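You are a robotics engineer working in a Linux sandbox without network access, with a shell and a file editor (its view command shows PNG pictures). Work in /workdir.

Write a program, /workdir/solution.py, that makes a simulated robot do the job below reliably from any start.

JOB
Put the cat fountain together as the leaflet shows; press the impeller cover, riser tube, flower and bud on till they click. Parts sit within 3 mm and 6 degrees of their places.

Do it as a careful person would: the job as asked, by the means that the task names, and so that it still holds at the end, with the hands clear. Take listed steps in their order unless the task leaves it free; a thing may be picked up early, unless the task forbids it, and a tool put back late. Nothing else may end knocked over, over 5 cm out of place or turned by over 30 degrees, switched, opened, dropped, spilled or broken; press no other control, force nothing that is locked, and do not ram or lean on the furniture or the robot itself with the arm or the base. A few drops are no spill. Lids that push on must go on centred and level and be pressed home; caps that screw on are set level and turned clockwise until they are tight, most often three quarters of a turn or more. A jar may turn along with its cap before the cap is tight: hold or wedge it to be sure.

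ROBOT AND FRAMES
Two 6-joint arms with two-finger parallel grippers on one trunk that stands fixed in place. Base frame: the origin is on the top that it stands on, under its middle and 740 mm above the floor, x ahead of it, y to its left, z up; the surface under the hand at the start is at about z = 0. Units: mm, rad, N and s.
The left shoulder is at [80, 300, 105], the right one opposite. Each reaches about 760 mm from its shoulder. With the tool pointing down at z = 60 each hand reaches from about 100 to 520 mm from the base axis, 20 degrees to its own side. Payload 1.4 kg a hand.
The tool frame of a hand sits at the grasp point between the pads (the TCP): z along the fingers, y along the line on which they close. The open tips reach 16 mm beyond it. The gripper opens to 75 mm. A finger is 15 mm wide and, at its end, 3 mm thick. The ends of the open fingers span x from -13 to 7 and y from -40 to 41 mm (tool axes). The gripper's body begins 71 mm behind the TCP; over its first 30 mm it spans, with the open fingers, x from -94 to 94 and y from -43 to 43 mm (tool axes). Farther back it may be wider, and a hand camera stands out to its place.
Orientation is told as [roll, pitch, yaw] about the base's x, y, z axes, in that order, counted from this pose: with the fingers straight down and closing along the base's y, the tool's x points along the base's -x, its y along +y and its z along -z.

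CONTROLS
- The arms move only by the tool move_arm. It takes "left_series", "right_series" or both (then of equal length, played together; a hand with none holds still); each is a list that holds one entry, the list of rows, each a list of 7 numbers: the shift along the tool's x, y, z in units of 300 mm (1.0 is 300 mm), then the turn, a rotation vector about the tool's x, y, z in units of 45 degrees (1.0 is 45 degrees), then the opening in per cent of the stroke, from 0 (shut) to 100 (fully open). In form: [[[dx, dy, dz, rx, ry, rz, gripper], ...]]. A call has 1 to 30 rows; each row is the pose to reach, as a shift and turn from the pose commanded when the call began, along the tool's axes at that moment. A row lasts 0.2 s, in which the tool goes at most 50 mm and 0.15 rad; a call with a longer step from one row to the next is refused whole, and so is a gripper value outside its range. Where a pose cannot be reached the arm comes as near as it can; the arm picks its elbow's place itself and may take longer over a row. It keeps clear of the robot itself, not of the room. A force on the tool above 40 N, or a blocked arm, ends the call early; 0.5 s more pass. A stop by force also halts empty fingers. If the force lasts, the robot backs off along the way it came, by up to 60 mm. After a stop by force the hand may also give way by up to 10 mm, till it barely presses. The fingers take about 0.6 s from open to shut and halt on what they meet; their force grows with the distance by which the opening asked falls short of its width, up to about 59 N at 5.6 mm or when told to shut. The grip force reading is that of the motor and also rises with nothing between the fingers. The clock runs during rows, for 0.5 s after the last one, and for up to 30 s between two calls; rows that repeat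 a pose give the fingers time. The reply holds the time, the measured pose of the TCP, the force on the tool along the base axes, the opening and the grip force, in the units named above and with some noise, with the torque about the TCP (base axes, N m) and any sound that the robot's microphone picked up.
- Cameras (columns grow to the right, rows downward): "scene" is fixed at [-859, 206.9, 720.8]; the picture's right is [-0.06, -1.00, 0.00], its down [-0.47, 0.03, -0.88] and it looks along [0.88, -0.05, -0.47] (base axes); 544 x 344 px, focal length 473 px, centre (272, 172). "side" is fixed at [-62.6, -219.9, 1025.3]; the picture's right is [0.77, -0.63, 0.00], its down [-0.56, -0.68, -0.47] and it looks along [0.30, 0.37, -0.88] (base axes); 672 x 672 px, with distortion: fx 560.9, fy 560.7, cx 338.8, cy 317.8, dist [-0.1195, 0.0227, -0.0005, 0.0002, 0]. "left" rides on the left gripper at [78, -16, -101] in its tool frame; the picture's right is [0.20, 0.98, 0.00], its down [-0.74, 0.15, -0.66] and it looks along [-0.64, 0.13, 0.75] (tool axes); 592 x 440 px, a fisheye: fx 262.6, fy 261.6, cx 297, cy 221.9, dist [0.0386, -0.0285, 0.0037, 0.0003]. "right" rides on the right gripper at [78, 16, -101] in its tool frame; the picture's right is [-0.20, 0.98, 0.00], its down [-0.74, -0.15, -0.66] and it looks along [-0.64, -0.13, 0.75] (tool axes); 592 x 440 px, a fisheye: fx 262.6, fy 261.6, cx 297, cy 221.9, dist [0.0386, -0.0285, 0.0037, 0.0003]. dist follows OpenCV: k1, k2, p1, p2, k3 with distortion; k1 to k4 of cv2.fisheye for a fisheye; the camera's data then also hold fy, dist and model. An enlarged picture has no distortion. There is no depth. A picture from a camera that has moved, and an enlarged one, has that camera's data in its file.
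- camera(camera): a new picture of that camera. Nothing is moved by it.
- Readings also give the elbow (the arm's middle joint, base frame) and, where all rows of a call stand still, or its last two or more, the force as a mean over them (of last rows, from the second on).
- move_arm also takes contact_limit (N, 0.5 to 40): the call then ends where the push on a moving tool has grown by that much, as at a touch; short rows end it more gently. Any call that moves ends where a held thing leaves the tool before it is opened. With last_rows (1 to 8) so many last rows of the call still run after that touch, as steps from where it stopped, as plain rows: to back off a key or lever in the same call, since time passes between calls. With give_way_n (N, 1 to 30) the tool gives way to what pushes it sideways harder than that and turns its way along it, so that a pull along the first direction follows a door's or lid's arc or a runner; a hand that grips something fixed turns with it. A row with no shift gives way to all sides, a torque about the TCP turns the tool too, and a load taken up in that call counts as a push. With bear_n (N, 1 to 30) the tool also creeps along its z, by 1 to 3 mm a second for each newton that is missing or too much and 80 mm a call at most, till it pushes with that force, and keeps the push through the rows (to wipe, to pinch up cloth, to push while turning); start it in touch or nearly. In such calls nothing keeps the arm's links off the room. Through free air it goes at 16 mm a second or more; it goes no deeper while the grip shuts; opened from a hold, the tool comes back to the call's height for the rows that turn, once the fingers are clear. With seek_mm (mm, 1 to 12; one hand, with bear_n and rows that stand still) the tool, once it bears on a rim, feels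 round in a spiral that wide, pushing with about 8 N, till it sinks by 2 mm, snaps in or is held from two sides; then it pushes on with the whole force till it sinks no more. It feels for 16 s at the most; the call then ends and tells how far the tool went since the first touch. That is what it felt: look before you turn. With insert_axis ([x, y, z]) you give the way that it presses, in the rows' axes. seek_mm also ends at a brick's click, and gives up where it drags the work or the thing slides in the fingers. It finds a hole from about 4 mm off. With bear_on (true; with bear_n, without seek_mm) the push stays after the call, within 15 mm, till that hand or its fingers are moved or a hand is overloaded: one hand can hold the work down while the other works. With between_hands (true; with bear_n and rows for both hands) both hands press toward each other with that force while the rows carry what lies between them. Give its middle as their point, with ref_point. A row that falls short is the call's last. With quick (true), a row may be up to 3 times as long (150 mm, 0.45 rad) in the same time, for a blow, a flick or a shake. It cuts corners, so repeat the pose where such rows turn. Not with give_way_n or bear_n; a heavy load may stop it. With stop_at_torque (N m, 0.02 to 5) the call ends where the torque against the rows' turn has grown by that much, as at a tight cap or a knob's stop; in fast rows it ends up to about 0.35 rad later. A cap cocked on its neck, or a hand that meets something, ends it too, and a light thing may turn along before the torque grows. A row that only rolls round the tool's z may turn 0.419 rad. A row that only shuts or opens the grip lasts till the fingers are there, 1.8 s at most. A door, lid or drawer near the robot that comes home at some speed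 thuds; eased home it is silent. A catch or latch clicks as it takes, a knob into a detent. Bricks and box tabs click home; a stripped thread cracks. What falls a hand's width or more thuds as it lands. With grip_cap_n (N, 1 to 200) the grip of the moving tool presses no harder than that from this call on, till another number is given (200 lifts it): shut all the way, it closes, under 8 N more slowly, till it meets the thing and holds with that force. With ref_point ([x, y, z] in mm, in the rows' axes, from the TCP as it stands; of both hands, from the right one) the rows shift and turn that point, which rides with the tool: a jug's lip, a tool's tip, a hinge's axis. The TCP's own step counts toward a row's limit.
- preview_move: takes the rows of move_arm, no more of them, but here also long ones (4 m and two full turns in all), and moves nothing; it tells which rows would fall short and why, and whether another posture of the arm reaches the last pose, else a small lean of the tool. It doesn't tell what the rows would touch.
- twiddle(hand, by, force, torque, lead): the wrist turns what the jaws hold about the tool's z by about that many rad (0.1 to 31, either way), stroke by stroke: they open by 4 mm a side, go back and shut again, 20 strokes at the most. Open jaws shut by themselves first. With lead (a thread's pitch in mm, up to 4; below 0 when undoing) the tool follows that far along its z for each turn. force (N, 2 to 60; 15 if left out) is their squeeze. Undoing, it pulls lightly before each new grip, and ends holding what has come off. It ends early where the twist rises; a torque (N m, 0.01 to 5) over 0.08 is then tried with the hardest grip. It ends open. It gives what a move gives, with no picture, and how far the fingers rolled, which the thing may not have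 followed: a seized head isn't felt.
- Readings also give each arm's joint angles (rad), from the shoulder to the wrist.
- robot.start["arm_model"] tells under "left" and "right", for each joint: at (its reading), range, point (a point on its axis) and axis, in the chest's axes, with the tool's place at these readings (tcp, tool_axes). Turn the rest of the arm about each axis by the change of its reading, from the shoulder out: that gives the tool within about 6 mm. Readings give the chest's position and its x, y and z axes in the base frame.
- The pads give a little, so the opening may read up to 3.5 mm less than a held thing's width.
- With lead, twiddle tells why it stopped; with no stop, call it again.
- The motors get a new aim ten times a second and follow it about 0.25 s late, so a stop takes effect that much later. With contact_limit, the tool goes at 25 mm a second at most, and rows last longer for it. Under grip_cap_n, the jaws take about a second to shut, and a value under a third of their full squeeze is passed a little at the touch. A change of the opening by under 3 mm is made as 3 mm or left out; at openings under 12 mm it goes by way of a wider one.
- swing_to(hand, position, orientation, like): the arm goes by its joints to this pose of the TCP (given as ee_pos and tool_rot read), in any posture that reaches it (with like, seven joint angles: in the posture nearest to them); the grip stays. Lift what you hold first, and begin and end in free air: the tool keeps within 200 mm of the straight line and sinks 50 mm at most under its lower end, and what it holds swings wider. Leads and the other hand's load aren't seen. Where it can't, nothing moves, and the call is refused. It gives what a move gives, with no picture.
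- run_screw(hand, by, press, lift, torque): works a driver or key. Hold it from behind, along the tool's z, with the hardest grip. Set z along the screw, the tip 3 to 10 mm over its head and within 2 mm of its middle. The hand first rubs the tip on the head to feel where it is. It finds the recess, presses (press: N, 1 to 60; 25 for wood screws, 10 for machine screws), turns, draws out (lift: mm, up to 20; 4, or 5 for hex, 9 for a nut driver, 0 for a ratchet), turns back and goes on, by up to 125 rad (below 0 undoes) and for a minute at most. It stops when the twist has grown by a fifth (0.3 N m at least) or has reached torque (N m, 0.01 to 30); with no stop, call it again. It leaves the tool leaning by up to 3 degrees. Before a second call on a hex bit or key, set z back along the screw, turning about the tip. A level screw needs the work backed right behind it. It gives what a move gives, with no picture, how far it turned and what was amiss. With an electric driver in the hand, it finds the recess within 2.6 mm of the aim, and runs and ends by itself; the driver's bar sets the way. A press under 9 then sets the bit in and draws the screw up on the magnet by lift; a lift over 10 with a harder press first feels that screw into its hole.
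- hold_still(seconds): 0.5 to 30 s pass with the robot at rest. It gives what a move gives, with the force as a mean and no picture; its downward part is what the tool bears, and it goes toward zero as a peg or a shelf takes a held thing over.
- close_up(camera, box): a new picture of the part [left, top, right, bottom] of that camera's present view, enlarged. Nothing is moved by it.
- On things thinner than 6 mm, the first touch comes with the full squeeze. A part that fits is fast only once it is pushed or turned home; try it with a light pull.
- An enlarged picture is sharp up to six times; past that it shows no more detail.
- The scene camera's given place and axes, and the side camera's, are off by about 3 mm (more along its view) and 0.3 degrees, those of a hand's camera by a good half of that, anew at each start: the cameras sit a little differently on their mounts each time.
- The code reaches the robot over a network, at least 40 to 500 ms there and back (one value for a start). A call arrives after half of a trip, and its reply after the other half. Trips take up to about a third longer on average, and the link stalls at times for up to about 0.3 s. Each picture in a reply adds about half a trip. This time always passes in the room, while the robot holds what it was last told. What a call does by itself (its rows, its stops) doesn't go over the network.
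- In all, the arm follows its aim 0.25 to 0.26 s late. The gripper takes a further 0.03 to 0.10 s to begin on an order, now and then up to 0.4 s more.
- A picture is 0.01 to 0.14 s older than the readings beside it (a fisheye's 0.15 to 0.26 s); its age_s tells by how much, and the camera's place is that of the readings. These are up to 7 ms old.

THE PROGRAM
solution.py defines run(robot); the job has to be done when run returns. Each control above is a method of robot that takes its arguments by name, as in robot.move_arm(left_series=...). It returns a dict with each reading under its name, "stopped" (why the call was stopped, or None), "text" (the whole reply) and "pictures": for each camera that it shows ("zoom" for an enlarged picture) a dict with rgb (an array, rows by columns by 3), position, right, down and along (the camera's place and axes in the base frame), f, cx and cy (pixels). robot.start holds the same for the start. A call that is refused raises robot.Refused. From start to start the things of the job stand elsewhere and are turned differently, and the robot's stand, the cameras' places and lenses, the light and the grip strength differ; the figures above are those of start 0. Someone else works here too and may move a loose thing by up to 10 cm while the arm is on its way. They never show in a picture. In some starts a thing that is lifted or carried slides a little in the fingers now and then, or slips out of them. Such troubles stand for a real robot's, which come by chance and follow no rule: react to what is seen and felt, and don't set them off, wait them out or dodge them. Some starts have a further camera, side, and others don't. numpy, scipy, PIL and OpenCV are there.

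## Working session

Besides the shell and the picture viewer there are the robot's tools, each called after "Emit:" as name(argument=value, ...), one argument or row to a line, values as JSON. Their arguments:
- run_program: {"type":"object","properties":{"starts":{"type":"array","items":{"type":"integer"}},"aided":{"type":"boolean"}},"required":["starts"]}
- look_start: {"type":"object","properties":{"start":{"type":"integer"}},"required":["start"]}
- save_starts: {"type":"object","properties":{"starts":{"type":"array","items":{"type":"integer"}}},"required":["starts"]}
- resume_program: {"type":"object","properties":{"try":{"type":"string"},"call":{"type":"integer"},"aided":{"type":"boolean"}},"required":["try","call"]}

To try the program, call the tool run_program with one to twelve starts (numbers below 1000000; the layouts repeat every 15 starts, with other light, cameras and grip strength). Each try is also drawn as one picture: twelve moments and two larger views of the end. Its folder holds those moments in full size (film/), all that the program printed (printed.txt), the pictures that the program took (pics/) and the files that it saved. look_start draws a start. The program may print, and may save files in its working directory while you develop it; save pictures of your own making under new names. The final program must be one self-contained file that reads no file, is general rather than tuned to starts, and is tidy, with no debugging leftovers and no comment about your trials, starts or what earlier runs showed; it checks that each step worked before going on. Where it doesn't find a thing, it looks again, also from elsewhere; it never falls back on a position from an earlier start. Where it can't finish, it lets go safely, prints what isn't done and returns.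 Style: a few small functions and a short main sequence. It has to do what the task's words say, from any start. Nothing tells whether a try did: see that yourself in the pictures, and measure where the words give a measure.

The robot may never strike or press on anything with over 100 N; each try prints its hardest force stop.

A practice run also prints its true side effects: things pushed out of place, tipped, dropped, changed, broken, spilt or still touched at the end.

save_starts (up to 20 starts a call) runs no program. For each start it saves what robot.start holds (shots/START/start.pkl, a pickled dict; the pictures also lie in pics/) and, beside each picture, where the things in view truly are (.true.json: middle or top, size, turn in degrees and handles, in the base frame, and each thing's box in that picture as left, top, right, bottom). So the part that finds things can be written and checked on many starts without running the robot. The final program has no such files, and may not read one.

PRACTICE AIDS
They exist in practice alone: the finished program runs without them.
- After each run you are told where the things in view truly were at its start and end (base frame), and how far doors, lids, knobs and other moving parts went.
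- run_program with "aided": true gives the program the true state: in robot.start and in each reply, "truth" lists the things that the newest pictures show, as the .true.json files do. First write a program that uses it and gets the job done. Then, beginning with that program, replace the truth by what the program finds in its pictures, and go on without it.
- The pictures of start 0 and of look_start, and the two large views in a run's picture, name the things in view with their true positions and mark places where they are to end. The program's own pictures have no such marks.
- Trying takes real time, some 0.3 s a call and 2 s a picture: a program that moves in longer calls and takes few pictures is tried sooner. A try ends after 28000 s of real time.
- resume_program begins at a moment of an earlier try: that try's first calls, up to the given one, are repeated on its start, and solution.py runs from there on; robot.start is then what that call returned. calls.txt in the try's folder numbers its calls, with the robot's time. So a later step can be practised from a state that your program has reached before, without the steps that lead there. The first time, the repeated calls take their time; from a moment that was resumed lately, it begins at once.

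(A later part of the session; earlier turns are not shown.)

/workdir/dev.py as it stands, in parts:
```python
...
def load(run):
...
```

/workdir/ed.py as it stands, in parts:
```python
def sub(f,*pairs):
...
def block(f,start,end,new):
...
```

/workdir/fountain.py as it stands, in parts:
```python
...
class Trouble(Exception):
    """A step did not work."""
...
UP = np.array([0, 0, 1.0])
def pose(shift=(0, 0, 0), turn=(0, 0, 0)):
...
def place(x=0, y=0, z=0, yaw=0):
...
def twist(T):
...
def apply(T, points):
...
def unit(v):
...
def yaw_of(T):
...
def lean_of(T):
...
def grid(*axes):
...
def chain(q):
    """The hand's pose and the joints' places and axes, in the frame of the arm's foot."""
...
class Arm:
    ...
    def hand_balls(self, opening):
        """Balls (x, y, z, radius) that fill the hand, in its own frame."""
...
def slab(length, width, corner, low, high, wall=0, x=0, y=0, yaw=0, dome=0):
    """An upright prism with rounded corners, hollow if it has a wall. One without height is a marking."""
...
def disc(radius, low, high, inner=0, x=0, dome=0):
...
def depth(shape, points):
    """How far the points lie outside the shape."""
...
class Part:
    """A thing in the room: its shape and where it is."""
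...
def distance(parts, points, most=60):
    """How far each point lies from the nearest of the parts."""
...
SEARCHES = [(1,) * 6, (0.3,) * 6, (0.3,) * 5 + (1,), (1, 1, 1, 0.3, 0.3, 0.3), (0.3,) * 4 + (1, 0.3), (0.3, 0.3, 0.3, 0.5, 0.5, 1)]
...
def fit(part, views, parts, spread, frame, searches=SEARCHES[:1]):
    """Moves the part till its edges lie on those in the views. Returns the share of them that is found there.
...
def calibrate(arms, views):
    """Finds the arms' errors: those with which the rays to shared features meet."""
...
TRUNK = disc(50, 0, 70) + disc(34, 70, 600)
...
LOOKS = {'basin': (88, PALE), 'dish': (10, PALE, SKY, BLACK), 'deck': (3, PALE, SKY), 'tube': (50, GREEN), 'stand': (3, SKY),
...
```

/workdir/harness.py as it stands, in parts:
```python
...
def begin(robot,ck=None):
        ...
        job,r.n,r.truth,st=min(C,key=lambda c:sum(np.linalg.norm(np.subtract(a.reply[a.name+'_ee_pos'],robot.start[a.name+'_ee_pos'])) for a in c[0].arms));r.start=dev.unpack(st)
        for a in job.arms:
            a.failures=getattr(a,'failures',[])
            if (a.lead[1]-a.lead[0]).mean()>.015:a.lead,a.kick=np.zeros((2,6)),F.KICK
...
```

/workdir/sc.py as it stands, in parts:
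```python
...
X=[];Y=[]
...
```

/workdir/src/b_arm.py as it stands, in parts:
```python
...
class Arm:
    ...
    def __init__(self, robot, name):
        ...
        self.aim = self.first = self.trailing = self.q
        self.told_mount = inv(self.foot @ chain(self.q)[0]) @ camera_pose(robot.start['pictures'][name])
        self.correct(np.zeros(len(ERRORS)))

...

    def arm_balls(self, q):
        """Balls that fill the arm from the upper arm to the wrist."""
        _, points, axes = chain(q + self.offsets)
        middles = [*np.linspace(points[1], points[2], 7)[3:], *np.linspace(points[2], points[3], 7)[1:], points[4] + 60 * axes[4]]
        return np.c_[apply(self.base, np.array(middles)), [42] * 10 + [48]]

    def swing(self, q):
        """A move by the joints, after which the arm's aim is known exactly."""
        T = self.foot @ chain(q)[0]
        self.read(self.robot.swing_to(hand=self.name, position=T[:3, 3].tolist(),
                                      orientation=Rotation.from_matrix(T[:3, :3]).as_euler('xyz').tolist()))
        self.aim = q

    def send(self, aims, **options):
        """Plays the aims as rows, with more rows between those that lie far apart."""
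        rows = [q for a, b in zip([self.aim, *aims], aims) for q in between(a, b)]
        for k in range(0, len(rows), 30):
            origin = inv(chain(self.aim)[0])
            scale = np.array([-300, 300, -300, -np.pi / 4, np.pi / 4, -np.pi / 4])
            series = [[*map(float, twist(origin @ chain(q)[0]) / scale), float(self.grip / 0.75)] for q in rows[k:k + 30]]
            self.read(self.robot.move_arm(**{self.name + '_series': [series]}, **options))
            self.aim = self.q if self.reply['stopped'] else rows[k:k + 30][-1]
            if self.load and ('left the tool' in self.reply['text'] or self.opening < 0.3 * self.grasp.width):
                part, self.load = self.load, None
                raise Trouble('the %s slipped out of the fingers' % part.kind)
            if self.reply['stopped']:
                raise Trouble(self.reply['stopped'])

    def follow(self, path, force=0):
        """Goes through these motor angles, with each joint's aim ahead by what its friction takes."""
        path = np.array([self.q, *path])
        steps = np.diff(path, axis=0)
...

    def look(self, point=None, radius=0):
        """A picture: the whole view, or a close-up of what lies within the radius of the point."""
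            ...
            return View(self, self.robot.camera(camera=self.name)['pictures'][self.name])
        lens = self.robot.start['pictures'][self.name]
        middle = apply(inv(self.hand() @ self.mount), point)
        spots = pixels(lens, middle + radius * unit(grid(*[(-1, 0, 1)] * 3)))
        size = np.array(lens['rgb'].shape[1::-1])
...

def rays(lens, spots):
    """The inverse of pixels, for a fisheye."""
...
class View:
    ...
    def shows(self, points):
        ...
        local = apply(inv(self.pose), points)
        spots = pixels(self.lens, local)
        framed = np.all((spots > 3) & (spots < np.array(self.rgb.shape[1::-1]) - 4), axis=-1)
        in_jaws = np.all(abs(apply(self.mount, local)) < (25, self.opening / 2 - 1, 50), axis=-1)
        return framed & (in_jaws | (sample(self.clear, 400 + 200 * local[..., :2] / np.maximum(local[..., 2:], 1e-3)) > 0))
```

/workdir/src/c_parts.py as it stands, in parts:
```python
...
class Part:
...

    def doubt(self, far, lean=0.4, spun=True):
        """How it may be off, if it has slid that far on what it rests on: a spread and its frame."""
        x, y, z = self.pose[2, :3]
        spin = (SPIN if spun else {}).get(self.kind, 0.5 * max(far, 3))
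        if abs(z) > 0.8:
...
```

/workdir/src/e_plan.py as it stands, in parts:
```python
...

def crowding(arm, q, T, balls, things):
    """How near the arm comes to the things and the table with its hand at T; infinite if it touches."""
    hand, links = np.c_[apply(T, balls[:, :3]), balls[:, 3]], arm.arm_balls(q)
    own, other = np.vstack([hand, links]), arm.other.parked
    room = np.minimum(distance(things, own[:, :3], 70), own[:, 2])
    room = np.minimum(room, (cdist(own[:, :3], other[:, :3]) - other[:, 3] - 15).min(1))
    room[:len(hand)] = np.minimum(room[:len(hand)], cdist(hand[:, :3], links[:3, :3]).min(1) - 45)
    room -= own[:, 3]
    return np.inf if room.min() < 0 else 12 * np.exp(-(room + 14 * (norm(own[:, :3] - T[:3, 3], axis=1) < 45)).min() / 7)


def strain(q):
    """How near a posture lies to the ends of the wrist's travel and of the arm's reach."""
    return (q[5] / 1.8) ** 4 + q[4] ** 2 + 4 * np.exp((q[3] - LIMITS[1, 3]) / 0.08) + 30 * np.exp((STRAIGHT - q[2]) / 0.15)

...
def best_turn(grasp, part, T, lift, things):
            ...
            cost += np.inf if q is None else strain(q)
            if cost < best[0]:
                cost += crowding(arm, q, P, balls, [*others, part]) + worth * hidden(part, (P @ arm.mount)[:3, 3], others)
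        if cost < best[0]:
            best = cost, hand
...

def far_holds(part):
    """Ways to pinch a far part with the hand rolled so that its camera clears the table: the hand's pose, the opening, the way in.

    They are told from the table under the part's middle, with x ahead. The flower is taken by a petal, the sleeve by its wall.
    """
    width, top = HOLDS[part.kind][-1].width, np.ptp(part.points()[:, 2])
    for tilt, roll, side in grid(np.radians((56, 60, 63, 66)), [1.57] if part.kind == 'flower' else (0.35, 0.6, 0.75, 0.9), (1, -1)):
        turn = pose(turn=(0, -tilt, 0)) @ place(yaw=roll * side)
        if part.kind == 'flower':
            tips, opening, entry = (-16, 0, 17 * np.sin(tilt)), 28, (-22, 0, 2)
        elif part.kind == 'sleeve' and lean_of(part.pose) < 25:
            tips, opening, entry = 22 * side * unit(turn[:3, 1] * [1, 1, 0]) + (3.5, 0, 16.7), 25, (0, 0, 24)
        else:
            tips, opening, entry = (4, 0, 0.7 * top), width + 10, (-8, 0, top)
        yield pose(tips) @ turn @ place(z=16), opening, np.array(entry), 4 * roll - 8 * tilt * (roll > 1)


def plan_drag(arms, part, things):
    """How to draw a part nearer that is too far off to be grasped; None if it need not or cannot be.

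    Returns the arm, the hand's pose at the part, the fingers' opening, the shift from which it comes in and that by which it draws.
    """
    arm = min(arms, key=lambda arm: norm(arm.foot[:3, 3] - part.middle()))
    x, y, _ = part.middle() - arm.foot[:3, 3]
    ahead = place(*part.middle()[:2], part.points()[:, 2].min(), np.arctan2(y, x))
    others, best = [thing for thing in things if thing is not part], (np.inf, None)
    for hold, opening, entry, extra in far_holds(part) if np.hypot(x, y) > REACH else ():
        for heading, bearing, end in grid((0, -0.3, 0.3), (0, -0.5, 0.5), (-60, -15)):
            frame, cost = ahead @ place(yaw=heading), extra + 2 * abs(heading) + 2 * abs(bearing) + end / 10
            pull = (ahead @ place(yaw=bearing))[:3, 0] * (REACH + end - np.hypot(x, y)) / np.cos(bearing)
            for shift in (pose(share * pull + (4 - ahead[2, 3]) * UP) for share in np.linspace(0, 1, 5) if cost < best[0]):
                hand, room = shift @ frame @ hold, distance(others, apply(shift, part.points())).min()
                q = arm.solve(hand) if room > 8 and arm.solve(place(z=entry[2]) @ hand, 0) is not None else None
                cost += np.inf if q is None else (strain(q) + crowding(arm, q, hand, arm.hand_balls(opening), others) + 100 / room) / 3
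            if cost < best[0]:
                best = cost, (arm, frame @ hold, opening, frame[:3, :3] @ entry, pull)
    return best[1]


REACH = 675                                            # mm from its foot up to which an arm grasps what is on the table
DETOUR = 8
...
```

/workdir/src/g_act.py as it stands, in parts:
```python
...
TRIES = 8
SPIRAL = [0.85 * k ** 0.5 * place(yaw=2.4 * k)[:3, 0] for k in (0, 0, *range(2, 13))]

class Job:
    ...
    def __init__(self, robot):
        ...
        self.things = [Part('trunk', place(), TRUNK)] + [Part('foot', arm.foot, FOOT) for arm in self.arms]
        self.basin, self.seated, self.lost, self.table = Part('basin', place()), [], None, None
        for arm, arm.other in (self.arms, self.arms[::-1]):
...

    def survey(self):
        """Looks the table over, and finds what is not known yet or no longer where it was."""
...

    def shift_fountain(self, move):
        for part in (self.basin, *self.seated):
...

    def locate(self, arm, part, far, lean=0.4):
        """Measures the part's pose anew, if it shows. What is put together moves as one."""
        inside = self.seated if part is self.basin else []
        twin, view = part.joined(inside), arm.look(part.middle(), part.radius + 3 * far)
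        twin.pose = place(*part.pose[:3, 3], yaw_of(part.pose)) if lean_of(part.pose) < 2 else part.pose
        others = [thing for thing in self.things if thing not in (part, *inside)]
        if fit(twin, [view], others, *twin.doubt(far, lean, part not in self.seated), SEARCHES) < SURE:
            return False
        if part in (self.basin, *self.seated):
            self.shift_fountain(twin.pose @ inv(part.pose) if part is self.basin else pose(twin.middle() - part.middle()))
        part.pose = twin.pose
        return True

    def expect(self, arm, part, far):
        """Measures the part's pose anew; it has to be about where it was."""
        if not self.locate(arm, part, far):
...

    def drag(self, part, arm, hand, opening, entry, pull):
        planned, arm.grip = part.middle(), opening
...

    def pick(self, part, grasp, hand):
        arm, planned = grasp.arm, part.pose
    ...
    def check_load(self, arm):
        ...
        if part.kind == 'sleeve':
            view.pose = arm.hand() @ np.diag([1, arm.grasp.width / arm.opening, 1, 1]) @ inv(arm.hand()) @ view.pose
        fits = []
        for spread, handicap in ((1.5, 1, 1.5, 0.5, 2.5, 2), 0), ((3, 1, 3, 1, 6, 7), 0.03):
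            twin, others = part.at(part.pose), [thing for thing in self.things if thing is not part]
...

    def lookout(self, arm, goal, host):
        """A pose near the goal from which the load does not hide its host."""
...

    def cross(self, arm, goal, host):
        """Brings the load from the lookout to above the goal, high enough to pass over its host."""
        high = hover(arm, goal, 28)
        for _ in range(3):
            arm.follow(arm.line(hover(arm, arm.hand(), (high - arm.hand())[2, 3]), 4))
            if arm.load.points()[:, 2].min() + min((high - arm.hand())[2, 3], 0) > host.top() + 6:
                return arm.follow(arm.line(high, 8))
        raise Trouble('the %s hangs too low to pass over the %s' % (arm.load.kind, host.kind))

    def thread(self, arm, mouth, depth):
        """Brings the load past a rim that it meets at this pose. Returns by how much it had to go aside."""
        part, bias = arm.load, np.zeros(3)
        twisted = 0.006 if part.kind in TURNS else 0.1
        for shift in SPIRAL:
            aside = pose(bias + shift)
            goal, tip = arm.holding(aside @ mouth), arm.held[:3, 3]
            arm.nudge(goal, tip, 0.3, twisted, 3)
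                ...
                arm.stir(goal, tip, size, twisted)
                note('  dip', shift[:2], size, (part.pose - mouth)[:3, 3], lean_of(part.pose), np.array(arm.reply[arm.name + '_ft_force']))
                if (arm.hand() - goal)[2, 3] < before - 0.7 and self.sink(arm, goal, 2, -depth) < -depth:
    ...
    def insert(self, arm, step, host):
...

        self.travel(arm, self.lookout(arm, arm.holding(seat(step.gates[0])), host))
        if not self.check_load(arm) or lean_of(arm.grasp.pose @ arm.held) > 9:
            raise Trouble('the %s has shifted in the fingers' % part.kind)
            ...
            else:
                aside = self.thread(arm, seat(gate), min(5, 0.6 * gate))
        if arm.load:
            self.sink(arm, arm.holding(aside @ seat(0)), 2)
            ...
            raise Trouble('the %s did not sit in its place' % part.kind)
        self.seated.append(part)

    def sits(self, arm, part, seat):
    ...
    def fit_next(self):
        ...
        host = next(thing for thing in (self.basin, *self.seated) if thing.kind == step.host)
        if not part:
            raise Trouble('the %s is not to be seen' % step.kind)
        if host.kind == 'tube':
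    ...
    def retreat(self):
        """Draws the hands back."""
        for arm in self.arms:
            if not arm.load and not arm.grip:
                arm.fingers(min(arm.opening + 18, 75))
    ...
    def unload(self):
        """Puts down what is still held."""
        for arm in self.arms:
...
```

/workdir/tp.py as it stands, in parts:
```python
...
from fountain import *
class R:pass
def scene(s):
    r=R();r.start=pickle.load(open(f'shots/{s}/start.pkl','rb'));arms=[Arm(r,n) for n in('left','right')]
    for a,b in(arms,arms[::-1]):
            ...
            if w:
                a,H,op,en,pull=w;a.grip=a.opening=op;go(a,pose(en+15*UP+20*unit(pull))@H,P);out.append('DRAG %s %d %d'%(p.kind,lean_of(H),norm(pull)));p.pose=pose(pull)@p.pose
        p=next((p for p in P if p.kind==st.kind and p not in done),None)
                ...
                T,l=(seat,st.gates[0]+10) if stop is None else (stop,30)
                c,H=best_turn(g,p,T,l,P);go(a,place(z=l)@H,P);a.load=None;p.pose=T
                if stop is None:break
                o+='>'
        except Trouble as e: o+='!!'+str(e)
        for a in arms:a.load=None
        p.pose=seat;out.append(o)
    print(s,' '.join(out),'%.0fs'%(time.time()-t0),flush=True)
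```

View /workdir/v/a.png

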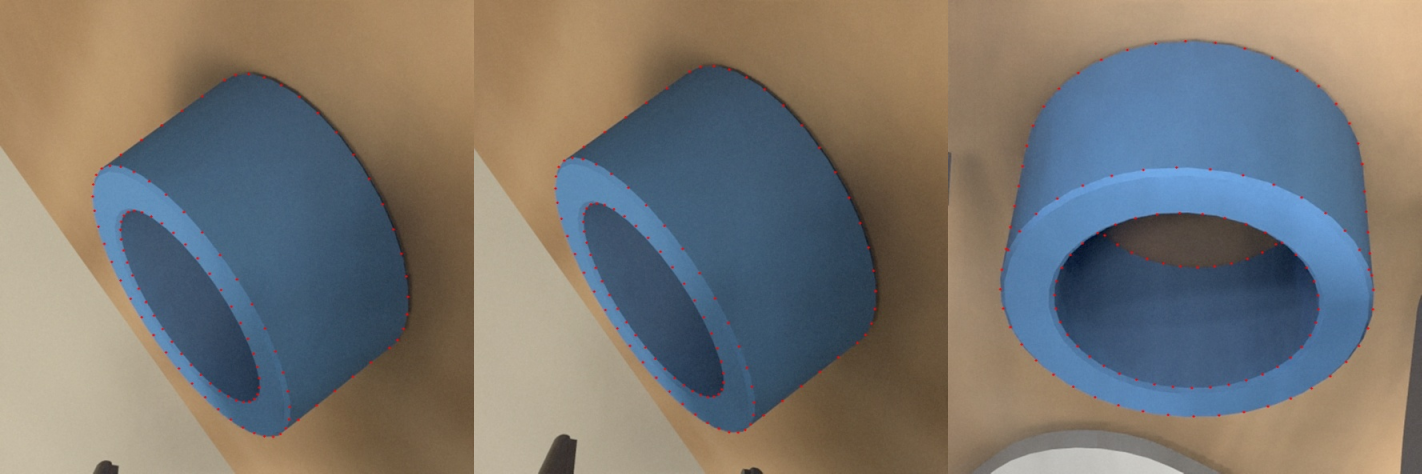

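```bash
cd /workdir && cat > pl.py <<'EOF'
import cv2,numpy as np
def scatter(x,y,c,nx,ny,s=460):
    im=np.full((s,s,3),255,np.uint8);f=lambda v,a:30+(s-50)*(v-a.min())/(np.ptp(a)+1e-9)
    for t in np.linspace(0,1,6):
        u=int(30+(s-50)*t);cv2.line(im,(u,0),(u,s),(225,)*3);cv2.line(im,(0,s-u),(s,s-u),(225,)*3)
        cv2.putText(im,'%.3g'%(x.min()+t*np.ptp(x)),(u-15,s-5),0,.4,0);cv2.putText(im,'%.3g'%(y.min()+t*np.ptp(y)),(0,s-u),0,.4,0)
    for a,b,k in zip(f(x,x),f(y,y),c):cv2.circle(im,(int(a),int(s-b)),[2,2,5][k],[(0,160,0),(0,0,255),(255,0,0)][k],-1)
    cv2.putText(im,f'x {nx} y {ny}',(150,14),0,.5,0);return im
EOF
sed -i 's/^import matplotlib.*/import pl/; /^fig,ax/,$d' sc.py; cat >> sc.py <<'EOF'
I=[pl.scatter(X[:,i],X[:,j],Y,N[i],N[j]) for i,j in [(0,1),(3,6),(3,4),(5,0),(7,0),(8,3)]]
cv2.imwrite('v/a.png',np.vstack([np.hstack(I[:3]),np.hstack(I[3:])]))
EOF
python sc.py
```

```text
(no output)
```

View /workdir/v/a.png

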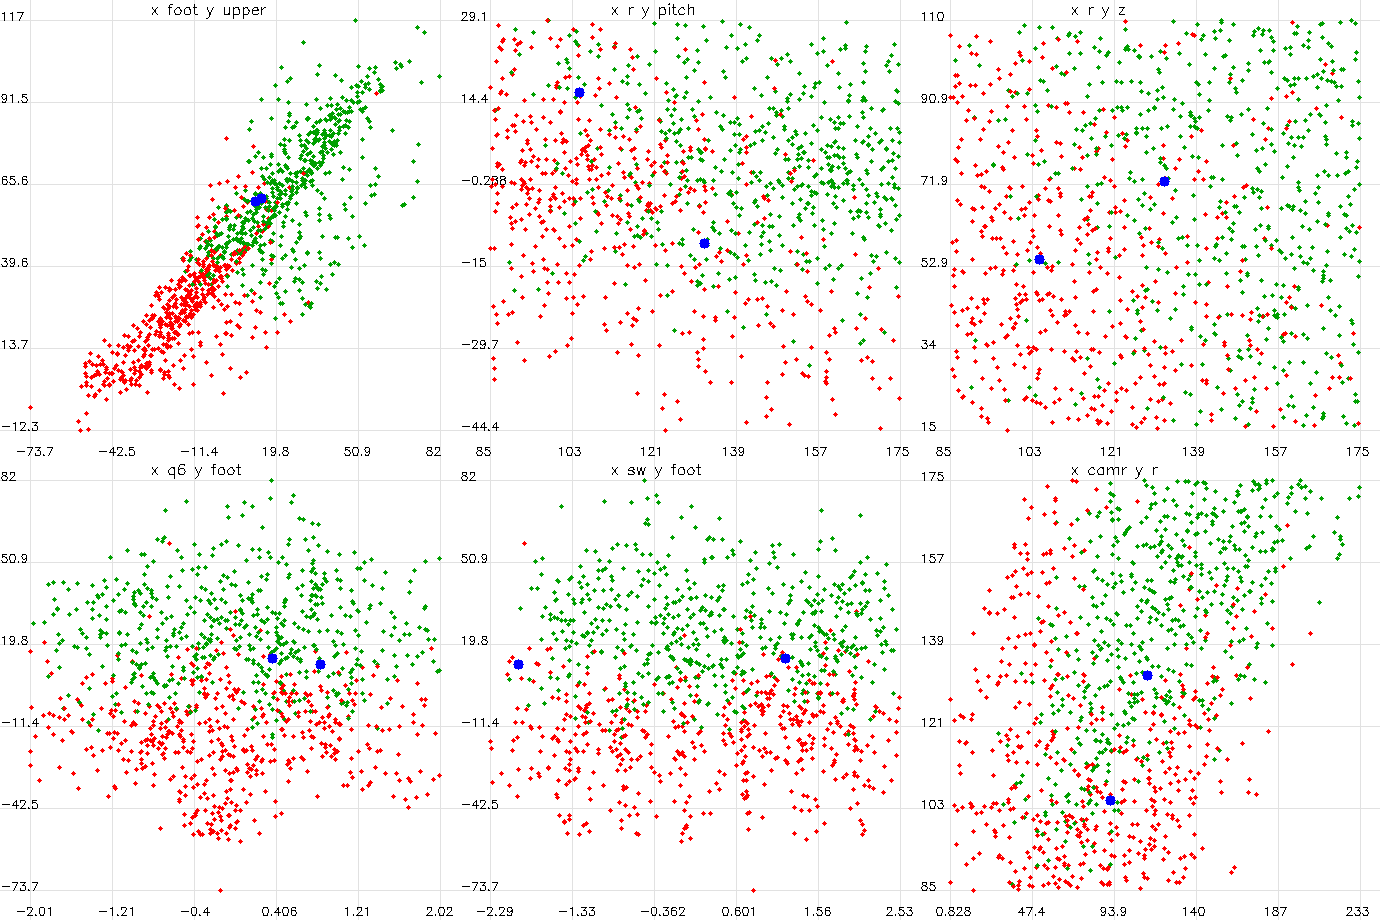

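```bash
cd /workdir && cat > sc2.py <<'EOF'
import tp,pickle
from fountain import *
from scipy.optimize import minimize
D=sum((pickle.load(open(f'runs/037_start{s}/pv.pkl','rb')) for s in(69,72)),[])
D=[d for d in D if 'another' not in d[2]]
arms,P,table=tp.scene(9);A={a.name:a for a in arms}
D+=[('right',np.array([1.95,-.64,.88,-.43,-.25,-.84]),'body'),('right',np.array([-1.18,-.2,.82,-.34,.14,-.37]),'body')]
H=[];G=[];U=[];Y=[];TR=[]
for n,q,t in D:
    a=A[n];T,pts,ax=chain(q);B=a.hand_balls(75);h=apply(T,B[:,:3]);H.append(h);G.append(apply(place(yaw=-q[0]),h));U.append(cdist(h,np.linspace(pts[1],pts[2],13)).min(1));Y.append('body' in t)
    TR.append((distance([Part('trunk',inv(a.foot),TRUNK)],h,200)-B[:,3]).min())
H,G,U,Y,TR=map(np.array,(H,G,U,Y,TR));R=B[:,3]
def parts(p):
    r1,h1,pl,ph,sx,sl,sw,sh,ur,tr=p
    return np.array([(depth(np.array(s,float),X)-R).min(1)-15 for s,X in((disc(r1,0,h1),H),(slab(pl,204,0,0,ph),H),(slab(sl,sw,0,0,sh,x=sx),G))]+[(U-R).min(1)-ur,TR-tr])
def loss(p,s=2):return np.logaddexp(0,parts(p).min(0)*(2*Y-1)/s).mean()
p=np.array([55,72,76,22,10,60,100,130,30,15.])
p=minimize(loss,p,method='Powell',options=dict(maxfev=900,xtol=.3)).x
c=parts(p);print(p.round(1),loss(p),np.sort(c.min(0)[Y])[-12:].round(1),np.sort(c.min(0)[~Y])[:12].round(1),np.bincount(c.argmin(0)[Y]),c[:,-2:].T.round(1))
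EOF
OMP_NUM_THREADS=1 python sc2.py
```

```text
[ 47.2 101.   43.6  40.  -28.7  85.3  43.7 132.7  28.2  -6.9] 0.12155511460511854 [2.1 2.3 2.4 2.6 2.8 3.1 3.6 4.  5.4 5.9 8.  9.3] [-8.3 -6.6 -6.3 -5.2 -4.8 -4.5 -4.5 -4.4 -3.8 -3.7 -3.6 -3.1] [261 110  56  75   1] [[ 18.3   1.8  36.3  31.9  47.7]
 [  9.9  -4.9  40.9  32.9 171.9]]
```

```bash
cd /workdir && cat lo.py; cat rp.py; ls runs/036_start83 | head -5; cat runs/036_start83/solution.py 2>/dev/null | head -60; python - <<'EOF'
import lay,dev,numpy as np
for s in range(15):
    L=lay.layout(s);b=[t for t in L if 'basin' in t['name']][0];c=b['centre']
    print(s,c[:2],b['yaw'],'L %.0f R %.0f'%(np.hypot(c[0]-60,c[1]-300),np.hypot(c[0]-60,c[1]+300)))
EOF
```

```text
import numpy as np,harness as H,ye,collections,dev
from fountain import *
np.set_printoptions(precision=2,suppress=True)
H.S['r']=None
for run,ck,n in(('034_start69',265,280),('034_start76',246,261),('034_start71',1295,1314)):
    job,_,_,st=H.U(open(f'runs/{run}/ck{ck}.pkl','rb')).load();lens=dev.unpack(st)['pictures']['left']
    d=next(d for d in ye.fits('runs/'+run) if d['n']==n);arm=job.arms[0];part=job.loose(d['kind'])[0];host=next(t for t in job.seated if t.kind=='tube')
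    arm.load=part;arm.held=inv(d['hand'])@d['before'];st=STEPS[len(job.seated)]
    goal=pose(apply(host.pose,np.array(st.seat)+st.gates[0]*UP)-d['before'][:3,3])@d['hand']
    balls, others = arm.hand_balls(31), [thing for thing in job.things if thing is not arm.load]
    mouth = apply(host.pose, host.height * UP) + 12 * unit(grid((-1, 0, 1), (-1, 0, 1), [0])) + UP
    print(run,arm.solve(goal),'cam in load',(inv(arm.held)@arm.mount)[:3,3]);C=collections.defaultdict(list)
    for shift in sorted(grid(*[np.arange(-180, 181, 15)] * 2, (18, 28)), key=lambda v: norm(v) - 3 * v[2]):
        T = pose(shift) @ goal;q, load = arm.solve(T), arm.load.at(T @ arm.held)
        s=pixels(lens,apply(inv(T@arm.mount),mouth));fr=np.all((s>10)&(s<np.array([582,430])))
        C['reach' if q is None else 'side' if apply(inv(T), mouth)[:, 0].max() >0 else 'hid' if not in_sight([load], mouth, (T @ arm.mount)[:3, 3]).all() else 'frame' if not fr else 'near' if distance(others, load.points()).min() < 10 else 'crowd' if crowding(arm, q, T, balls, others) >4 else 'ok'].append(shift)
    print({k:(len(v),v[0]) for k,v in C.items()})
# replays a logged run from one of its checkpoints: job=at(run,n)
import dev,harness as H,glob,numpy as np
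from fountain import *
import fountain as F
def at(run,n):
    R=dev.Replay(run);H.S['r']=R;job,_,R.truth,st=H.U(open(f'runs/{run}/ck{n:03d}.pkl','rb')).load()
    first=min(int(f.split('ck')[-1][:-4]) for f in glob.glob(f'runs/{run}/ck*.pkl')) if R.start['time_s']>0 else 0
    R.n=n-first;R.start=dev.unpack(st);return job
calls.txt
f053_sleeve.jpg
f055_sleeve.jpg
f065_sleeve.jpg
f067_sleeve.jpg
import sys
sys.path.insert(0,'/workdir')
from fountain import *
import harness as H, traceback
def run(robot):
    robot,job=H.begin(robot,'034_start83/ck048.pkl');note=H.note
    part=job.loose('sleeve')[0];arm=job.arms[0];home=part.middle()
    x,y,_=home-arm.foot[:3,3];R=place(yaw=np.arctan2(y,x))
    def at(x,z,y=0,tilt=56):return pose(mid*[1,1,0]+(mid[2]-11.75)*UP)@R@pose((x,y,z),(0,-np.radians(tilt),0))@place(z=16,yaw=1.57*side)
    def st(w):
        t=H.tr('sleeve',home);note('R',w,arm.opening,apply(inv(pose(mid-11.75*UP)@R)@arm.hand(),-16*UP),(t['centre']-home*[1,1,0])@R[:3,:3],t['tilt'])
    mid=home;cs={}
    for side in(1,-1):cs[side]=crowding(arm,arm.solve(at(-34,16)),at(-34,16),arm.hand_balls(21),[t for t in job.things if t is not part])
    note(cs);side=min(cs,key=cs.get);arm.grip=21
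    job.travel(arm,hover(arm,at(-45,22),15))
    for deeper,e in [(1,(0,0,0)),(0,(0,0,0)),(1,(-2,0,0)),(1,(0,3,2)),(1,(2,0,-2)),(0,(0,-3,0))]:
        if not job.locate(arm,part,8):break
        mid=part.middle();arm.follow(arm.line(at(-30,21),3));job.locate(arm,part,2);mid=part.middle()+e
        arm.follow(arm.line(at(-14.5,19),1.5));st('A')
        arm.follow(arm.lines([at(-14.5,9),at(-33,10)],1.5));st('C')
        if deeper:
            arm.fingers(11);st('c')
            arm.follow(arm.line(at(-26.5,7),1.5));st('D')
        arm.fingers(0,grip_cap_n=8);st('shut')
        back=(home-mid)@R[:3,:3]
        arm.follow(arm.lines([at(-35,20),at(-50,20,0,50),at(-35+back[0],14,back[1],52),at(-32+back[0],9,back[1],52)],3));st('back')
        part.pose=pose(R[:3,:3]@(back*[1,1,0]-(4,0,0)))@part.pose
        arm.fingers(30);st('open');arm.follow(arm.line(at(-45+back[0],30,back[1]),3));st('off');arm.fingers(21)
0 [325.0, 162.0] 81.0 L 299 R 533
1 [314.0, 285.0] 146.0 L 254 R 638
2 [306.0, 280.0] 172.0 L 247 R 630
3 [231.0, 143.0] -1.0 L 232 R 475
4 [315.0, 275.0] -29.0 L 256 R 629
5 [214.0, 209.0] -98.0 L 179 R 532
6 [298.0, 79.0] -118.0 L 325 R 448
7 [328.0, -218.0] 26.0 L 583 R 280
8 [385.0, 182.0] -139.0 L 346 R 581
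9 [333.0, 74.0] -39.0 L 354 R 463
10 [394.0, 152.0] 36.0 L 365 R 562
11 [272.0, 82.0] 179.0 L 304 R 437
12 [245.0, 77.0] -82.0 L 290 R 420
13 [218.0, 212.0] 179.0 L 181 R 536
14 [423.0, 232.0] 47.0 L 369 R 644
```

```bash
cd /workdir && cp -r src src_034 && cat > /tmp/e1.py <<'EOF'
from ed import *
f='src/b_arm.py'
block(f,'    def arm_balls(self, q):','    def swing(self, q):','''    def arm_balls(self, q):
        """Balls that fill the arm from the shoulder to the wrist."""
        _, points, axes = chain(q + self.offsets)
        middles = [*np.linspace(points[1], points[2], 13)[[2, 3, 4, 6, 8, 10, 12]], *np.linspace(points[2], points[3], 7)[1:]]
        return np.c_[apply(self.base, np.array([*middles, points[4] + 60 * axes[4]])), [42] * 13 + [48]]

    def series(self, path, opening):
        """The rows that lead from the aim through these postures."""
        origin, scale = inv(chain(self.aim)[0]), np.array([-300, 300, -300, -np.pi / 4, np.pi / 4, -np.pi / 4])
        return {self.name + '_series': [[[*map(float, twist(origin @ chain(q)[0]) / scale), float(opening / 0.75)] for q in path]]}

    def allows(self, q, opening):
        """Whether the robot, which keeps well clear of itself, takes this posture with a little to spare."""
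        T = chain(q)[0]
        if norm(apply(T, self.hand_balls(opening)[:, :3])[:, :2], axis=1).min() > 115:
            return True
        path = [*np.linspace(self.aim, [q[0], *PARK[1:]], 5)[1:], angles(pose(-4 * unit(T[:3, 3])) @ T)]
        return 'no clear posture' not in self.robot.preview_move(**self.series(path, opening))['text']

''')
block(f,'    def send(self, aims, **options):','    def follow(','''    def send(self, aims, **options):
        """Plays the aims as rows, with more rows between those that lie far apart."""
        while aims:
            aims = [q for a, b in zip([self.aim, *aims], aims) for q in between(a, b)]
            rows, aims = aims[:30], aims[30:]
            self.read(self.robot.move_arm(**self.series(rows, self.grip), **options))
            self.aim = self.q if self.reply['stopped'] else rows[-1]
            if self.load and ('left the tool' in self.reply['text'] or self.opening < 0.3 * self.grasp.width):
                part, self.load = self.load, None
                raise Trouble('the %s slipped out of the fingers' % part.kind)
            if self.reply['stopped']:
                raise Trouble(self.reply['stopped'])
            if 'out of reach' in self.reply['text']:
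                self.swing(self.calm(self.q))
                if norm((chain(self.q)[0] - chain(rows[-1])[0])[:3, 3]) > 40:
                    raise Trouble('the %s arm falls short' % self.name)

''')
f='src/e_plan.py'
block(f,'def crowding(','def strain(','''def crowding(arm, q, T, balls, things):
    """How near the arm comes to the things and the table with its hand at T; infinite if it touches."""
    hand, (shoulder, links) = np.c_[apply(T, balls[:, :3]), balls[:, 3]], np.split(arm.arm_balls(q), [3])
    own, other = np.vstack([hand, links]), arm.other.parked
    room = np.minimum(distance(things, own[:, :3], 70), own[:, 2])
    room = np.minimum(room, (cdist(own[:, :3], other[:, :3]) - other[:, 3] - 15).min(1))
    room[:len(hand)] = np.minimum(room[:len(hand)], cdist(hand[:, :3], links[:3, :3]).min(1) - 45)
    room -= own[:, 3]
    if room.min() < 0 or distance([thing for thing in things if thing.kind != 'foot'], shoulder[:, :3]).min() < 45:
        return np.inf
    return 12 * np.exp(-(room + 14 * (norm(own[:, :3] - T[:3, 3], axis=1) < 45)).min() / 7)


''')
sub(f,'''        if cost < best[0]:
            best = cost, hand
''','''        if cost < best[0] and arm.allows(q, gap(grasp.width)):
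            best = cost, hand
''')
block(f,'def far_holds(part):','REACH = 675','''def far_holds(part):
    """Ways to pinch a far part with the hand rolled so that its camera clears the table, each with its cost.

    A way lists the hand's poses and openings up to the pinch, and last those for letting go. They are told from the table
    under the part's middle, with x ahead. The flower is taken by a petal, the sleeve by its near wall.
    """
    edge = part.kind if part.kind in ('flower', 'sleeve') and lean_of(part.pose) < 25 else None
    width, top = HOLDS[part.kind][-1].width + 10, np.ptp(part.points()[:, 2])
    for tilt, roll, side in grid((56, 60, 63, 66, 72, 80), [1.57] if edge else (0.35, 0.6, 0.75, 0.9, 1.2), (1, -1)):
        z = 17 * np.sin(np.radians(tilt))
        tips = {'flower': [(-38, z + 2, 28), (-31, z + 1.4, 28), (-16, z - 3, 28), (-16, z, 28)],
                'sleeve': [(-30, 21, 21), (-14.5, 19, 21), (-14.5, 9, 21), (-33, 10, 21), (-26.5, 7, 11), (-28, 9, 30)],
                None: [(-4, 1.7 * top, width), (-2, 1.4 * top, width), (4, 0.7 * top, width), (4, 0.7 * top, width)]}[edge]
        tilts = np.radians([tilt] * (len(tips) - 1) + [52 if edge == 'sleeve' else tilt])
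        way = [(pose((x, 0, z), (0, -t, 0)) @ place(z=16, yaw=roll * side), opening) for (x, z, opening), t in zip(tips, tilts)]
        yield way, 4 * roll + {'flower': abs(tilt - 66) / 7, 'sleeve': tilt - 56, None: max(tilt - 66, 0) / 3}[edge]


def plan_drag(arms, part, things):
    """How to draw a part nearer that is too far off to be grasped: the arm, its way and the pull; None if it need not or cannot be."""
    arm = min(arms, key=lambda arm: norm(arm.foot[:3, 3] - part.middle()))
    x, y, _ = part.middle() - arm.foot[:3, 3]
    ahead = place(*part.middle()[:2], part.points()[:, 2].min(), np.arctan2(y, x))
    others, best = [thing for thing in things if thing is not part], (np.inf, None)
    for way, extra in far_holds(part) if np.hypot(x, y) > REACH else ():
        for heading, bearing, end in grid((0, -0.3, 0.3), (0, -0.5, 0.5), (-60, -15)):
            hands, balls = [ahead @ place(yaw=heading) @ hand for hand, _ in way], arm.hand_balls(way[0][1])
            pull = (ahead @ place(yaw=bearing))[:3, 0] * (REACH + end - np.hypot(x, y)) / np.cos(bearing)
            cost = np.inf if any(arm.solve(hand, 0) is None for hand in hands) else extra + 2 * abs(heading) + 2 * abs(bearing) + end / 10
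            for shift in (pose(share * pull + (5 - ahead[2, 3]) * UP) for share in np.linspace(0, 1, 5) if cost < best[0]):
                hand, room = shift @ hands[2], distance(others, apply(shift, part.points())).min()
                q = arm.solve(hand) if room > 8 else None
                cost += np.inf if q is None else (strain(q) + crowding(arm, q, hand, balls, others) + 100 / room) / 3
            if cost < best[0]:
                best = cost, (arm, [(hand, opening) for hand, (_, opening) in zip(hands, way)], pull)
    return best[1]


def leeway(arm, start, goal, host):
    """How near the load comes to the host on the hand's straight way from the start to the goal."""
    return min(distance([arm.load.at(arm.hand(arm.links(q)) @ arm.held)], host.points()).min() for q in arm.line(goal, 6, start))


def lookout(arm, goal, host, things):
    """A pose near the goal from which the load does not hide the top of its host. Leaning outward, the hand gets higher."""
    balls, others = arm.hand_balls(arm.opening), [thing for thing in things if thing is not arm.load]
    mouth = apply(host.pose, host.height * UP) + 12 * unit(grid((-1, 0, 1), (-1, 0, 1), [0])) + UP
    outward, high = unit(np.cross((goal - arm.foot)[:3, 3], UP)), hover(arm, goal, 28)
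    moves = grid(*[np.arange(-165, 166, 15)] * 2, (18, 28, 45), (0, 0.12, 0.24))
    for *shift, lean in sorted(moves, key=lambda v: norm(v[:2]) + 2 * abs(v[2] - 28) + 400 * v[3]):
        T = pose(goal[:3, 3] + shift, lean * outward) @ pose(-goal[:3, 3]) @ goal
        q, load, seen = arm.solve(T), arm.load.at(T @ arm.held), apply(inv(T @ arm.mount), mouth)
        if (q is not None and apply(inv(T), mouth)[:, 0].max() < 0 and framed(arm.lens(), seen, 15).all()
                and in_sight([load], mouth, (T @ arm.mount)[:3, 3]).all() and distance(others, load.points()).min() > 10
                and crowding(arm, q, T, balls, others) < 4 and leeway(arm, T, high, host) > 11):
            return T
    return hover(arm, goal, 40)


''')
f='src/b_arm.py'
sub(f,'''    def look(self, point=None, radius=0):''','''    def lens(self):
        return self.robot.start['pictures'][self.name]

    def look(self, point=None, radius=0):''',
'''        lens = self.robot.start['pictures'][self.name]
        middle = apply(inv(self.hand() @ self.mount), point)
''','''        lens, middle = self.lens(), apply(inv(self.hand() @ self.mount), point)
''',"camera_pose(robot.start['pictures'][name])","camera_pose(self.lens())",
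'''def rays(lens, spots):''','''def framed(lens, points, margin):
    """Which points of the camera's frame lie that many pixels within its picture."""
    spots = pixels(lens, points)
    return np.all((spots > margin) & (spots < np.array(lens['rgb'].shape[1::-1]) - 1 - margin), axis=-1)


def rays(lens, spots):''')
block(f,'        spots = pixels(self.lens, local)\n        framed =',None,'''        in_jaws = np.all(abs(apply(self.mount, local)) < (25, self.opening / 2 - 1, 50), axis=-1)
        beside = sample(self.clear, 400 + 200 * local[..., :2] / np.maximum(local[..., 2:], 1e-3)) > 0
        return framed(self.lens, local, 3) & (in_jaws | beside)


''')
f='src/c_parts.py'
sub(f,"def doubt(self, far, lean=0.4, spun=True):","def doubt(self, far, lean=0.4, spin=None):",
"spin = (SPIN if spun else {}).get(self.kind, 0.5 * max(far, 3))","spin = SPIN.get(self.kind, 0.5 * max(far, 3)) if spin is None else spin")
f='src/g_act.py'
sub(f,"SPIRAL = [0.85 * k ** 0.5 * place(yaw=2.4 * k)[:3, 0] for k in (0, 0, *range(2, 13))]",
"SPIRAL = np.array([(*(0.85 * k ** 0.5 * place(yaw=2.4 * k)[:3, 0]), 0.007 * k * (-1) ** k) for k in (0, 0, *range(2, 13))])",
"self.basin, self.seated, self.lost, self.table = Part('basin', place()), [], None, None",
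"self.basin, self.seated, self.lost, self.table, self.sightings = Part('basin', place()), [], None, None, 0")
block(f,"    def survey(self):","    def shift_fountain(",'''    def seek(self, kind, chart, angles):
        """Finds a thing of this kind, or None. The basin takes along what is in it."""
        if kind != 'basin':
            return find(Part(kind, place()), chart, self.things, angles)
        whole = find(self.basin.joined(self.seated), chart, [t for t in self.things if t not in self.seated], inside=self.seated)
        if whole:
            self.shift_fountain(whole.pose @ inv(self.basin.pose))
            self.sightings = 0
        return whole and self.basin

    def survey(self):
        """Looks the table over, and finds what is not known yet or no longer where it was."""
        views, first = [view for arm in self.arms if not arm.load for view in self.tour(arm)], self.table is None
        if first:
            calibrate(self.arms, views)
        chart, loads = Chart(views), [arm.load for arm in self.arms]
        gone = [thing for thing in self.loose() if thing not in loads and self.missing(thing, best_views(thing, views, self.things, 3))]
        doubted = {thing.kind: thing for thing in self.loose() if thing is self.lost and thing not in gone}
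        self.things = [thing for thing in self.things if thing not in (self.lost, *gone)]
        self.table, self.lost = chart.spots() if first else self.table, None
        for kind in LOOKS:
            angles = sorted({0, 0 if first else TIPPED.get(kind, 0)})
            for _ in range(1 + (kind == 'filter') - sum(thing.kind == kind for thing in self.things)):
                self.things += filter(None, [self.seek(kind, chart, angles) or doubted.pop(kind, None)])
                note('found', kind, self.things[-1].kind == kind and np.r_[self.things[-1].middle(), lean_of(self.things[-1].pose)])

''')
block(f,"    def locate(self","    def expect(",'''    def locate(self, arm, part, far, lean=0.4):
        """Measures the part's pose anew, if it shows. What is put together moves as one, and soon its heading is settled."""
        inside = self.seated if part is self.basin else []
        twin, view = part.joined(inside), arm.look(part.middle(), part.radius + 3 * far)
        twin.pose = place(*part.pose[:3, 3], yaw_of(part.pose)) if lean_of(part.pose) < 2 else part.pose
        others = [thing for thing in self.things if thing not in (part, *inside)]
        spin = 1.5 if part in self.seated else 0.02 if part is self.basin and self.sightings >= 3 else None
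        if fit(twin, [view], others, *twin.doubt(far, lean, spin), SEARCHES) < SURE:
            return False
        if part in (self.basin, *self.seated):
            self.shift_fountain(twin.pose @ inv(part.pose) if part is self.basin else pose(twin.middle() - part.middle()))
        part.pose, self.sightings = twin.pose, self.sightings + (part is self.basin)
        return True

''')
block(f,"    def drag(self","    def pick(",'''    def drag(self, part, arm, way, pull):
        """Pinches a far part, draws it nearer and lets it go."""
        planned, (first, arm.grip), (last, wide) = part.middle(), way[0], way[-1]
        self.travel(arm, hover(arm, pose(20 * unit(pull)) @ first, 15))
        for k, (hand, opening) in enumerate(way[:-1]):
            if k < 2:
                self.expect(arm, part, 4 - 2 * k)
            if opening != arm.grip:
                arm.fingers(opening)
            goal = pose(part.middle() - planned) @ hand
            arm.follow(arm.line(goal, 1.5))
            if part.kind != 'sleeve' and (k < 2 or part.kind != 'flower'):
                arm.nudge(goal, -16 * UP, 1)
            note('entry', (arm.hand() - goal)[:3, 3])
        arm.fingers(0, grip_cap_n=min(HOLDS[part.kind][0].force + 3, 20))
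        note('pinched', arm.opening)
        part.pose = pose(pull) @ part.pose
        first, last = pose(part.middle() - planned) @ [first, last]
        arm.follow(arm.lines([pose(6 * unit(pull) + 12 * UP) @ goal, place(z=9) @ last, last], 4))
        note('dragged', arm.opening, (arm.hand() - last)[:3, 3])
        arm.fingers(wide)
        arm.follow(arm.lines([last, first, pose(18 * unit(pull) + 2 * UP) @ first], 3))
        self.expect(arm, part, 8)

''')
sub(f,"arm.grasp.width / arm.opening, 1, 1]","arm.grasp.width / (arm.opening + 0.8), 1, 1]",
"((3, 1, 3, 1, 6, 7), 0.03):","((3, 1, 3, 1, 6, 7), 0.1 if part.kind == 'sleeve' else 0.03):")
block(f,"    def lookout(self","            goal, tip = arm.holding(aside",'''    def cross(self, arm, goal, host):
        """Brings the load from the lookout to above the goal, high enough to pass over its host."""
        high = hover(arm, goal, 28)
        for _ in range(5):
            if leeway(arm, arm.hand(), high, host) > 8:
                return arm.follow(arm.line(high, 8))
            arm.follow(arm.line(hover(arm, arm.hand(), 10), 4))
        raise Trouble('the %s hangs too low to pass over the %s' % (arm.load.kind, host.kind))

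    def thread(self, arm, mouth, depth, offsets):
        """Brings the load past a rim that it meets at this pose, trying one offset after the other. Returns how it went aside."""
        part, bias = arm.load, np.zeros(3)
        twisted = 0.006 if part.kind in TURNS else 0.1
        for shift in offsets:
            aside = pose(bias) @ mouth @ place(*shift) @ inv(mouth)
''')
sub(f,"note('  dip', shift[:2],","note('  dip', shift[[0, 1, 3]] * [1, 1, 57],",
"        self.travel(arm, self.lookout(arm, arm.holding(seat(step.gates[0])), host))\n",
"""        entry = arm.holding(seat(step.gates[0]))
        self.travel(arm, lookout(arm, entry, host, self.things) if host.kind == 'tube' else hover(arm, entry, 40))
""",
"                aside = self.thread(arm, seat(gate), min(5, 0.6 * gate))\n",
"""                spitted = host.kind == 'tube' and gate < step.gates[0]
                aside = self.thread(arm, seat(gate), min(5, 0.6 * gate), SPIRAL * ((0.3, 0.3, 0, 1) if spitted else (1, 1, 0, 0.25)))
""",
"        self.seated.append(part)\n","        part.pose = seat(0) if part.kind in TURNS else unspun(seat(0), part.pose)\n        self.seated.append(part)\n",
"""        if not part:
            raise Trouble('the %s is not to be seen' % step.kind)""","""        if not part or self.basin not in self.things:
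            raise Trouble('the %s is not to be seen' % ('basin' if part else step.kind))""",
"""        for arm in self.arms:
            for spot in free_spots(arm.load, self.things, self.table, np""","""        table = self.table[norm(self.table - self.basin.middle(), axis=1) > 270 * (self.basin not in self.things)]
        for arm in self.arms:
            for spot in free_spots(arm.load, self.things, table, np""",
'"""Puts down what is still held."""','"""Puts down what is still held, well away from where the basin was if that is not to be seen."""')
sub('harness.py',"        for a in job.arms:\n","        job.sightings=getattr(job,'sightings',3*bool(job.seated))\n        for a in job.arms:\n")
sub('tp.py',"class R:pass","class R:\n    n=0\n    def preview_move(s,**k):R.n+=1;return {'text':''}",
"a,H,op,en,pull=w;a.grip=a.opening=op;go(a,pose(en+15*UP+20*unit(pull))@H,P)","a,way,pull=w;H,op=way[0];a.grip=a.opening=op;go(a,hover(a,pose(20*unit(pull))@H,15),P)",
"c,H=best_turn(g,p,T,l,P);go(a,place(z=l)@H,P);","""c,H=best_turn(g,p,T,l,P);go(a,place(z=l)@H,P)
                if stop is None and st.host=='tube':
                    E=place(z=st.gates[0])@H;L=lookout(a,E,next(h for h in P if h.kind=='tube'),P);o+='(%d %d %d)'%(norm((L-E)[:2,3]),round((L-E)[2,3]),lean_of(L@inv(E)))
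                """,
"'%.0fs'%(time.time()-t0)","'%.0fs'%(time.time()-t0),R.n")
EOF
PYTHONPATH=. python /tmp/e1.py && ./build.sh && export OMP_NUM_THREADS=1 && (python tp.py 0 2 4 6 8 10 12 14 > v/a.txt 2>&1 & python tp.py 1 3 5 7 9 11 13 > v/b.txt 2>&1; wait; cat v/a.txt v/b.txt)
```

```text
0 DRAG flower 56 120 pu:L40>L0 im:L6 co:L18 sl:L40>L0 tu:L18 de:L6(120 28 0) fi:R18 fi:R6>L0 di:L6(94 28 6) fl:L40>L12(15 28 0) bu:R0>L12 36s 291
2 pu:L12 im:R24>L6 co:L12 sl:L12 tu:L24 de:L6(90 28 0) fi:L18 fi:R6>L6 di:L6(114 28 0) fl:L32(0 28 0) bu:R18>L12 26s 423
4 pu:L0 im:L10 co:L0 sl:L32>L0 tu:L12 de:L6(87 28 0) fi:R18>L0 fi:R12>L6 di:L6(96 28 0) fl:L18(15 28 0) bu:R6>L12 29s 698
6 pu:L12 im:L10 co:L0 sl:L0 tu:R18 de:L12(90 18 0) fi:R24 fi:R6 di:R24(108 28 0) fl:L12(15 28 0) bu:R24 13s 760
8 DRAG sleeve 56 141 pu:L40>L12 im:L32>L6 co:L12 sl:L40>L12 tu:L12 de:L12(123 28 0) fi:R10>L12 fi:R0>L6 di:L12(94 18 0) fl:L40>L12(15 28 0) bu:L32 34s 1080
10 DRAG flower 63 159 pu:L32>L0 im:L32>L0 co:L24 sl:L46>L0 tu:L12 de:L12(120 28 0) fi:L6 fi:L12 di:L12(134 28 0) fl:L40>L12(15 18 0) bu:L20 26s 1208
12 pu:L6>L0 im:R12 co:L0 sl:L6 tu:R12 de:L6(87 28 0) fi:R18 fi:R6 di:L18(94 28 0) fl:L12(15 28 0) bu:R20 15s 1328
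14 DRAG flower 56 96 pu:L32>L0 im:R24>L0 co:L0 sl:L50>L0 tu:L18 de:L12(84 28 6) fi:L6 fi:R10>L12 di:L12(84 28 6) fl:L40>L12(21 18 0) bu:L12 31s 1653
1 pu:L12 im:L6 co:L40>L12 sl:L18 tu:L0 de:L32(106 28 0) fi:R0>L6 fi:L18 di:L6(94 28 0) fl:L40>L12(15 28 0) bu:L20 24s 151
3 pu:L12>L0 im:L0 co:L10 sl:L0 tu:R18 de:L6(90 28 0) fi:R24 fi:R24 di:L12(120 28 0) fl:L12(15 28 0) bu:R32 22s 296
5 pu:L12 im:L0 co:L0 sl:L10 tu:L12 de:L6(90 28 0) fi:R10>L0 fi:R18 di:L6(138 28 0) fl:L12(15 28 0) bu:L24 19s 532
7 pu:R24>R0 im:R6 co:R0 sl:L6>R0 tu:R12 de:R6(87 28 0) fi:R46>R0 fi:R12 di:R6(123 28 0) fl:L32>R12(15 28 0) bu:R18 26s 631
9 pu:L0 im:R12 co:L10 sl:L24>L0 tu:L18 de:L12(106 28 0) fi:R18 fi:R18 di:L12(106 28 0) fl:L50>L12(15 28 0) bu:R30 23s 759
11 pu:L12 im:R12 co:L12 sl:L12 tu:R12 de:L6(106 28 0) fi:L12 fi:R12 di:L18(120 28 0) fl:L12(15 28 0) bu:R24 13s 841
13 pu:L12>L12 im:L6 co:L18 sl:L12 tu:L0 de:L6(94 28 0) fi:R50>L12 fi:R32>L6 di:L6(105 28 0) fl:L12(15 28 0) bu:R6>L12 29s 1128
```

```bash
cd /workdir && grep -h "== drag" runs/034*/out.txt | head; cp sol_dev.py solution.py; df -h /workdir | tail -1; du -sh runs
```

```text
48 == drag sleeve left 63.0 [-142.9   23.5   -0. ]
48 == drag flower left 60.0 [-156.1  -32.4   -0. ]
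48 == drag flower left 56.0 [-91.7 -23.8  -0. ]
48 == drag flower left 56.0 [-117.9   33.4   -0. ]
48 == drag sleeve left 60.0 [-142.7   23.4   -0. ]
138 == drag sleeve left 60.0 [-103.  -111.1   -0. ]
/dev/vda        252G  7.5G   74G  10% /
6.0G	runs
```

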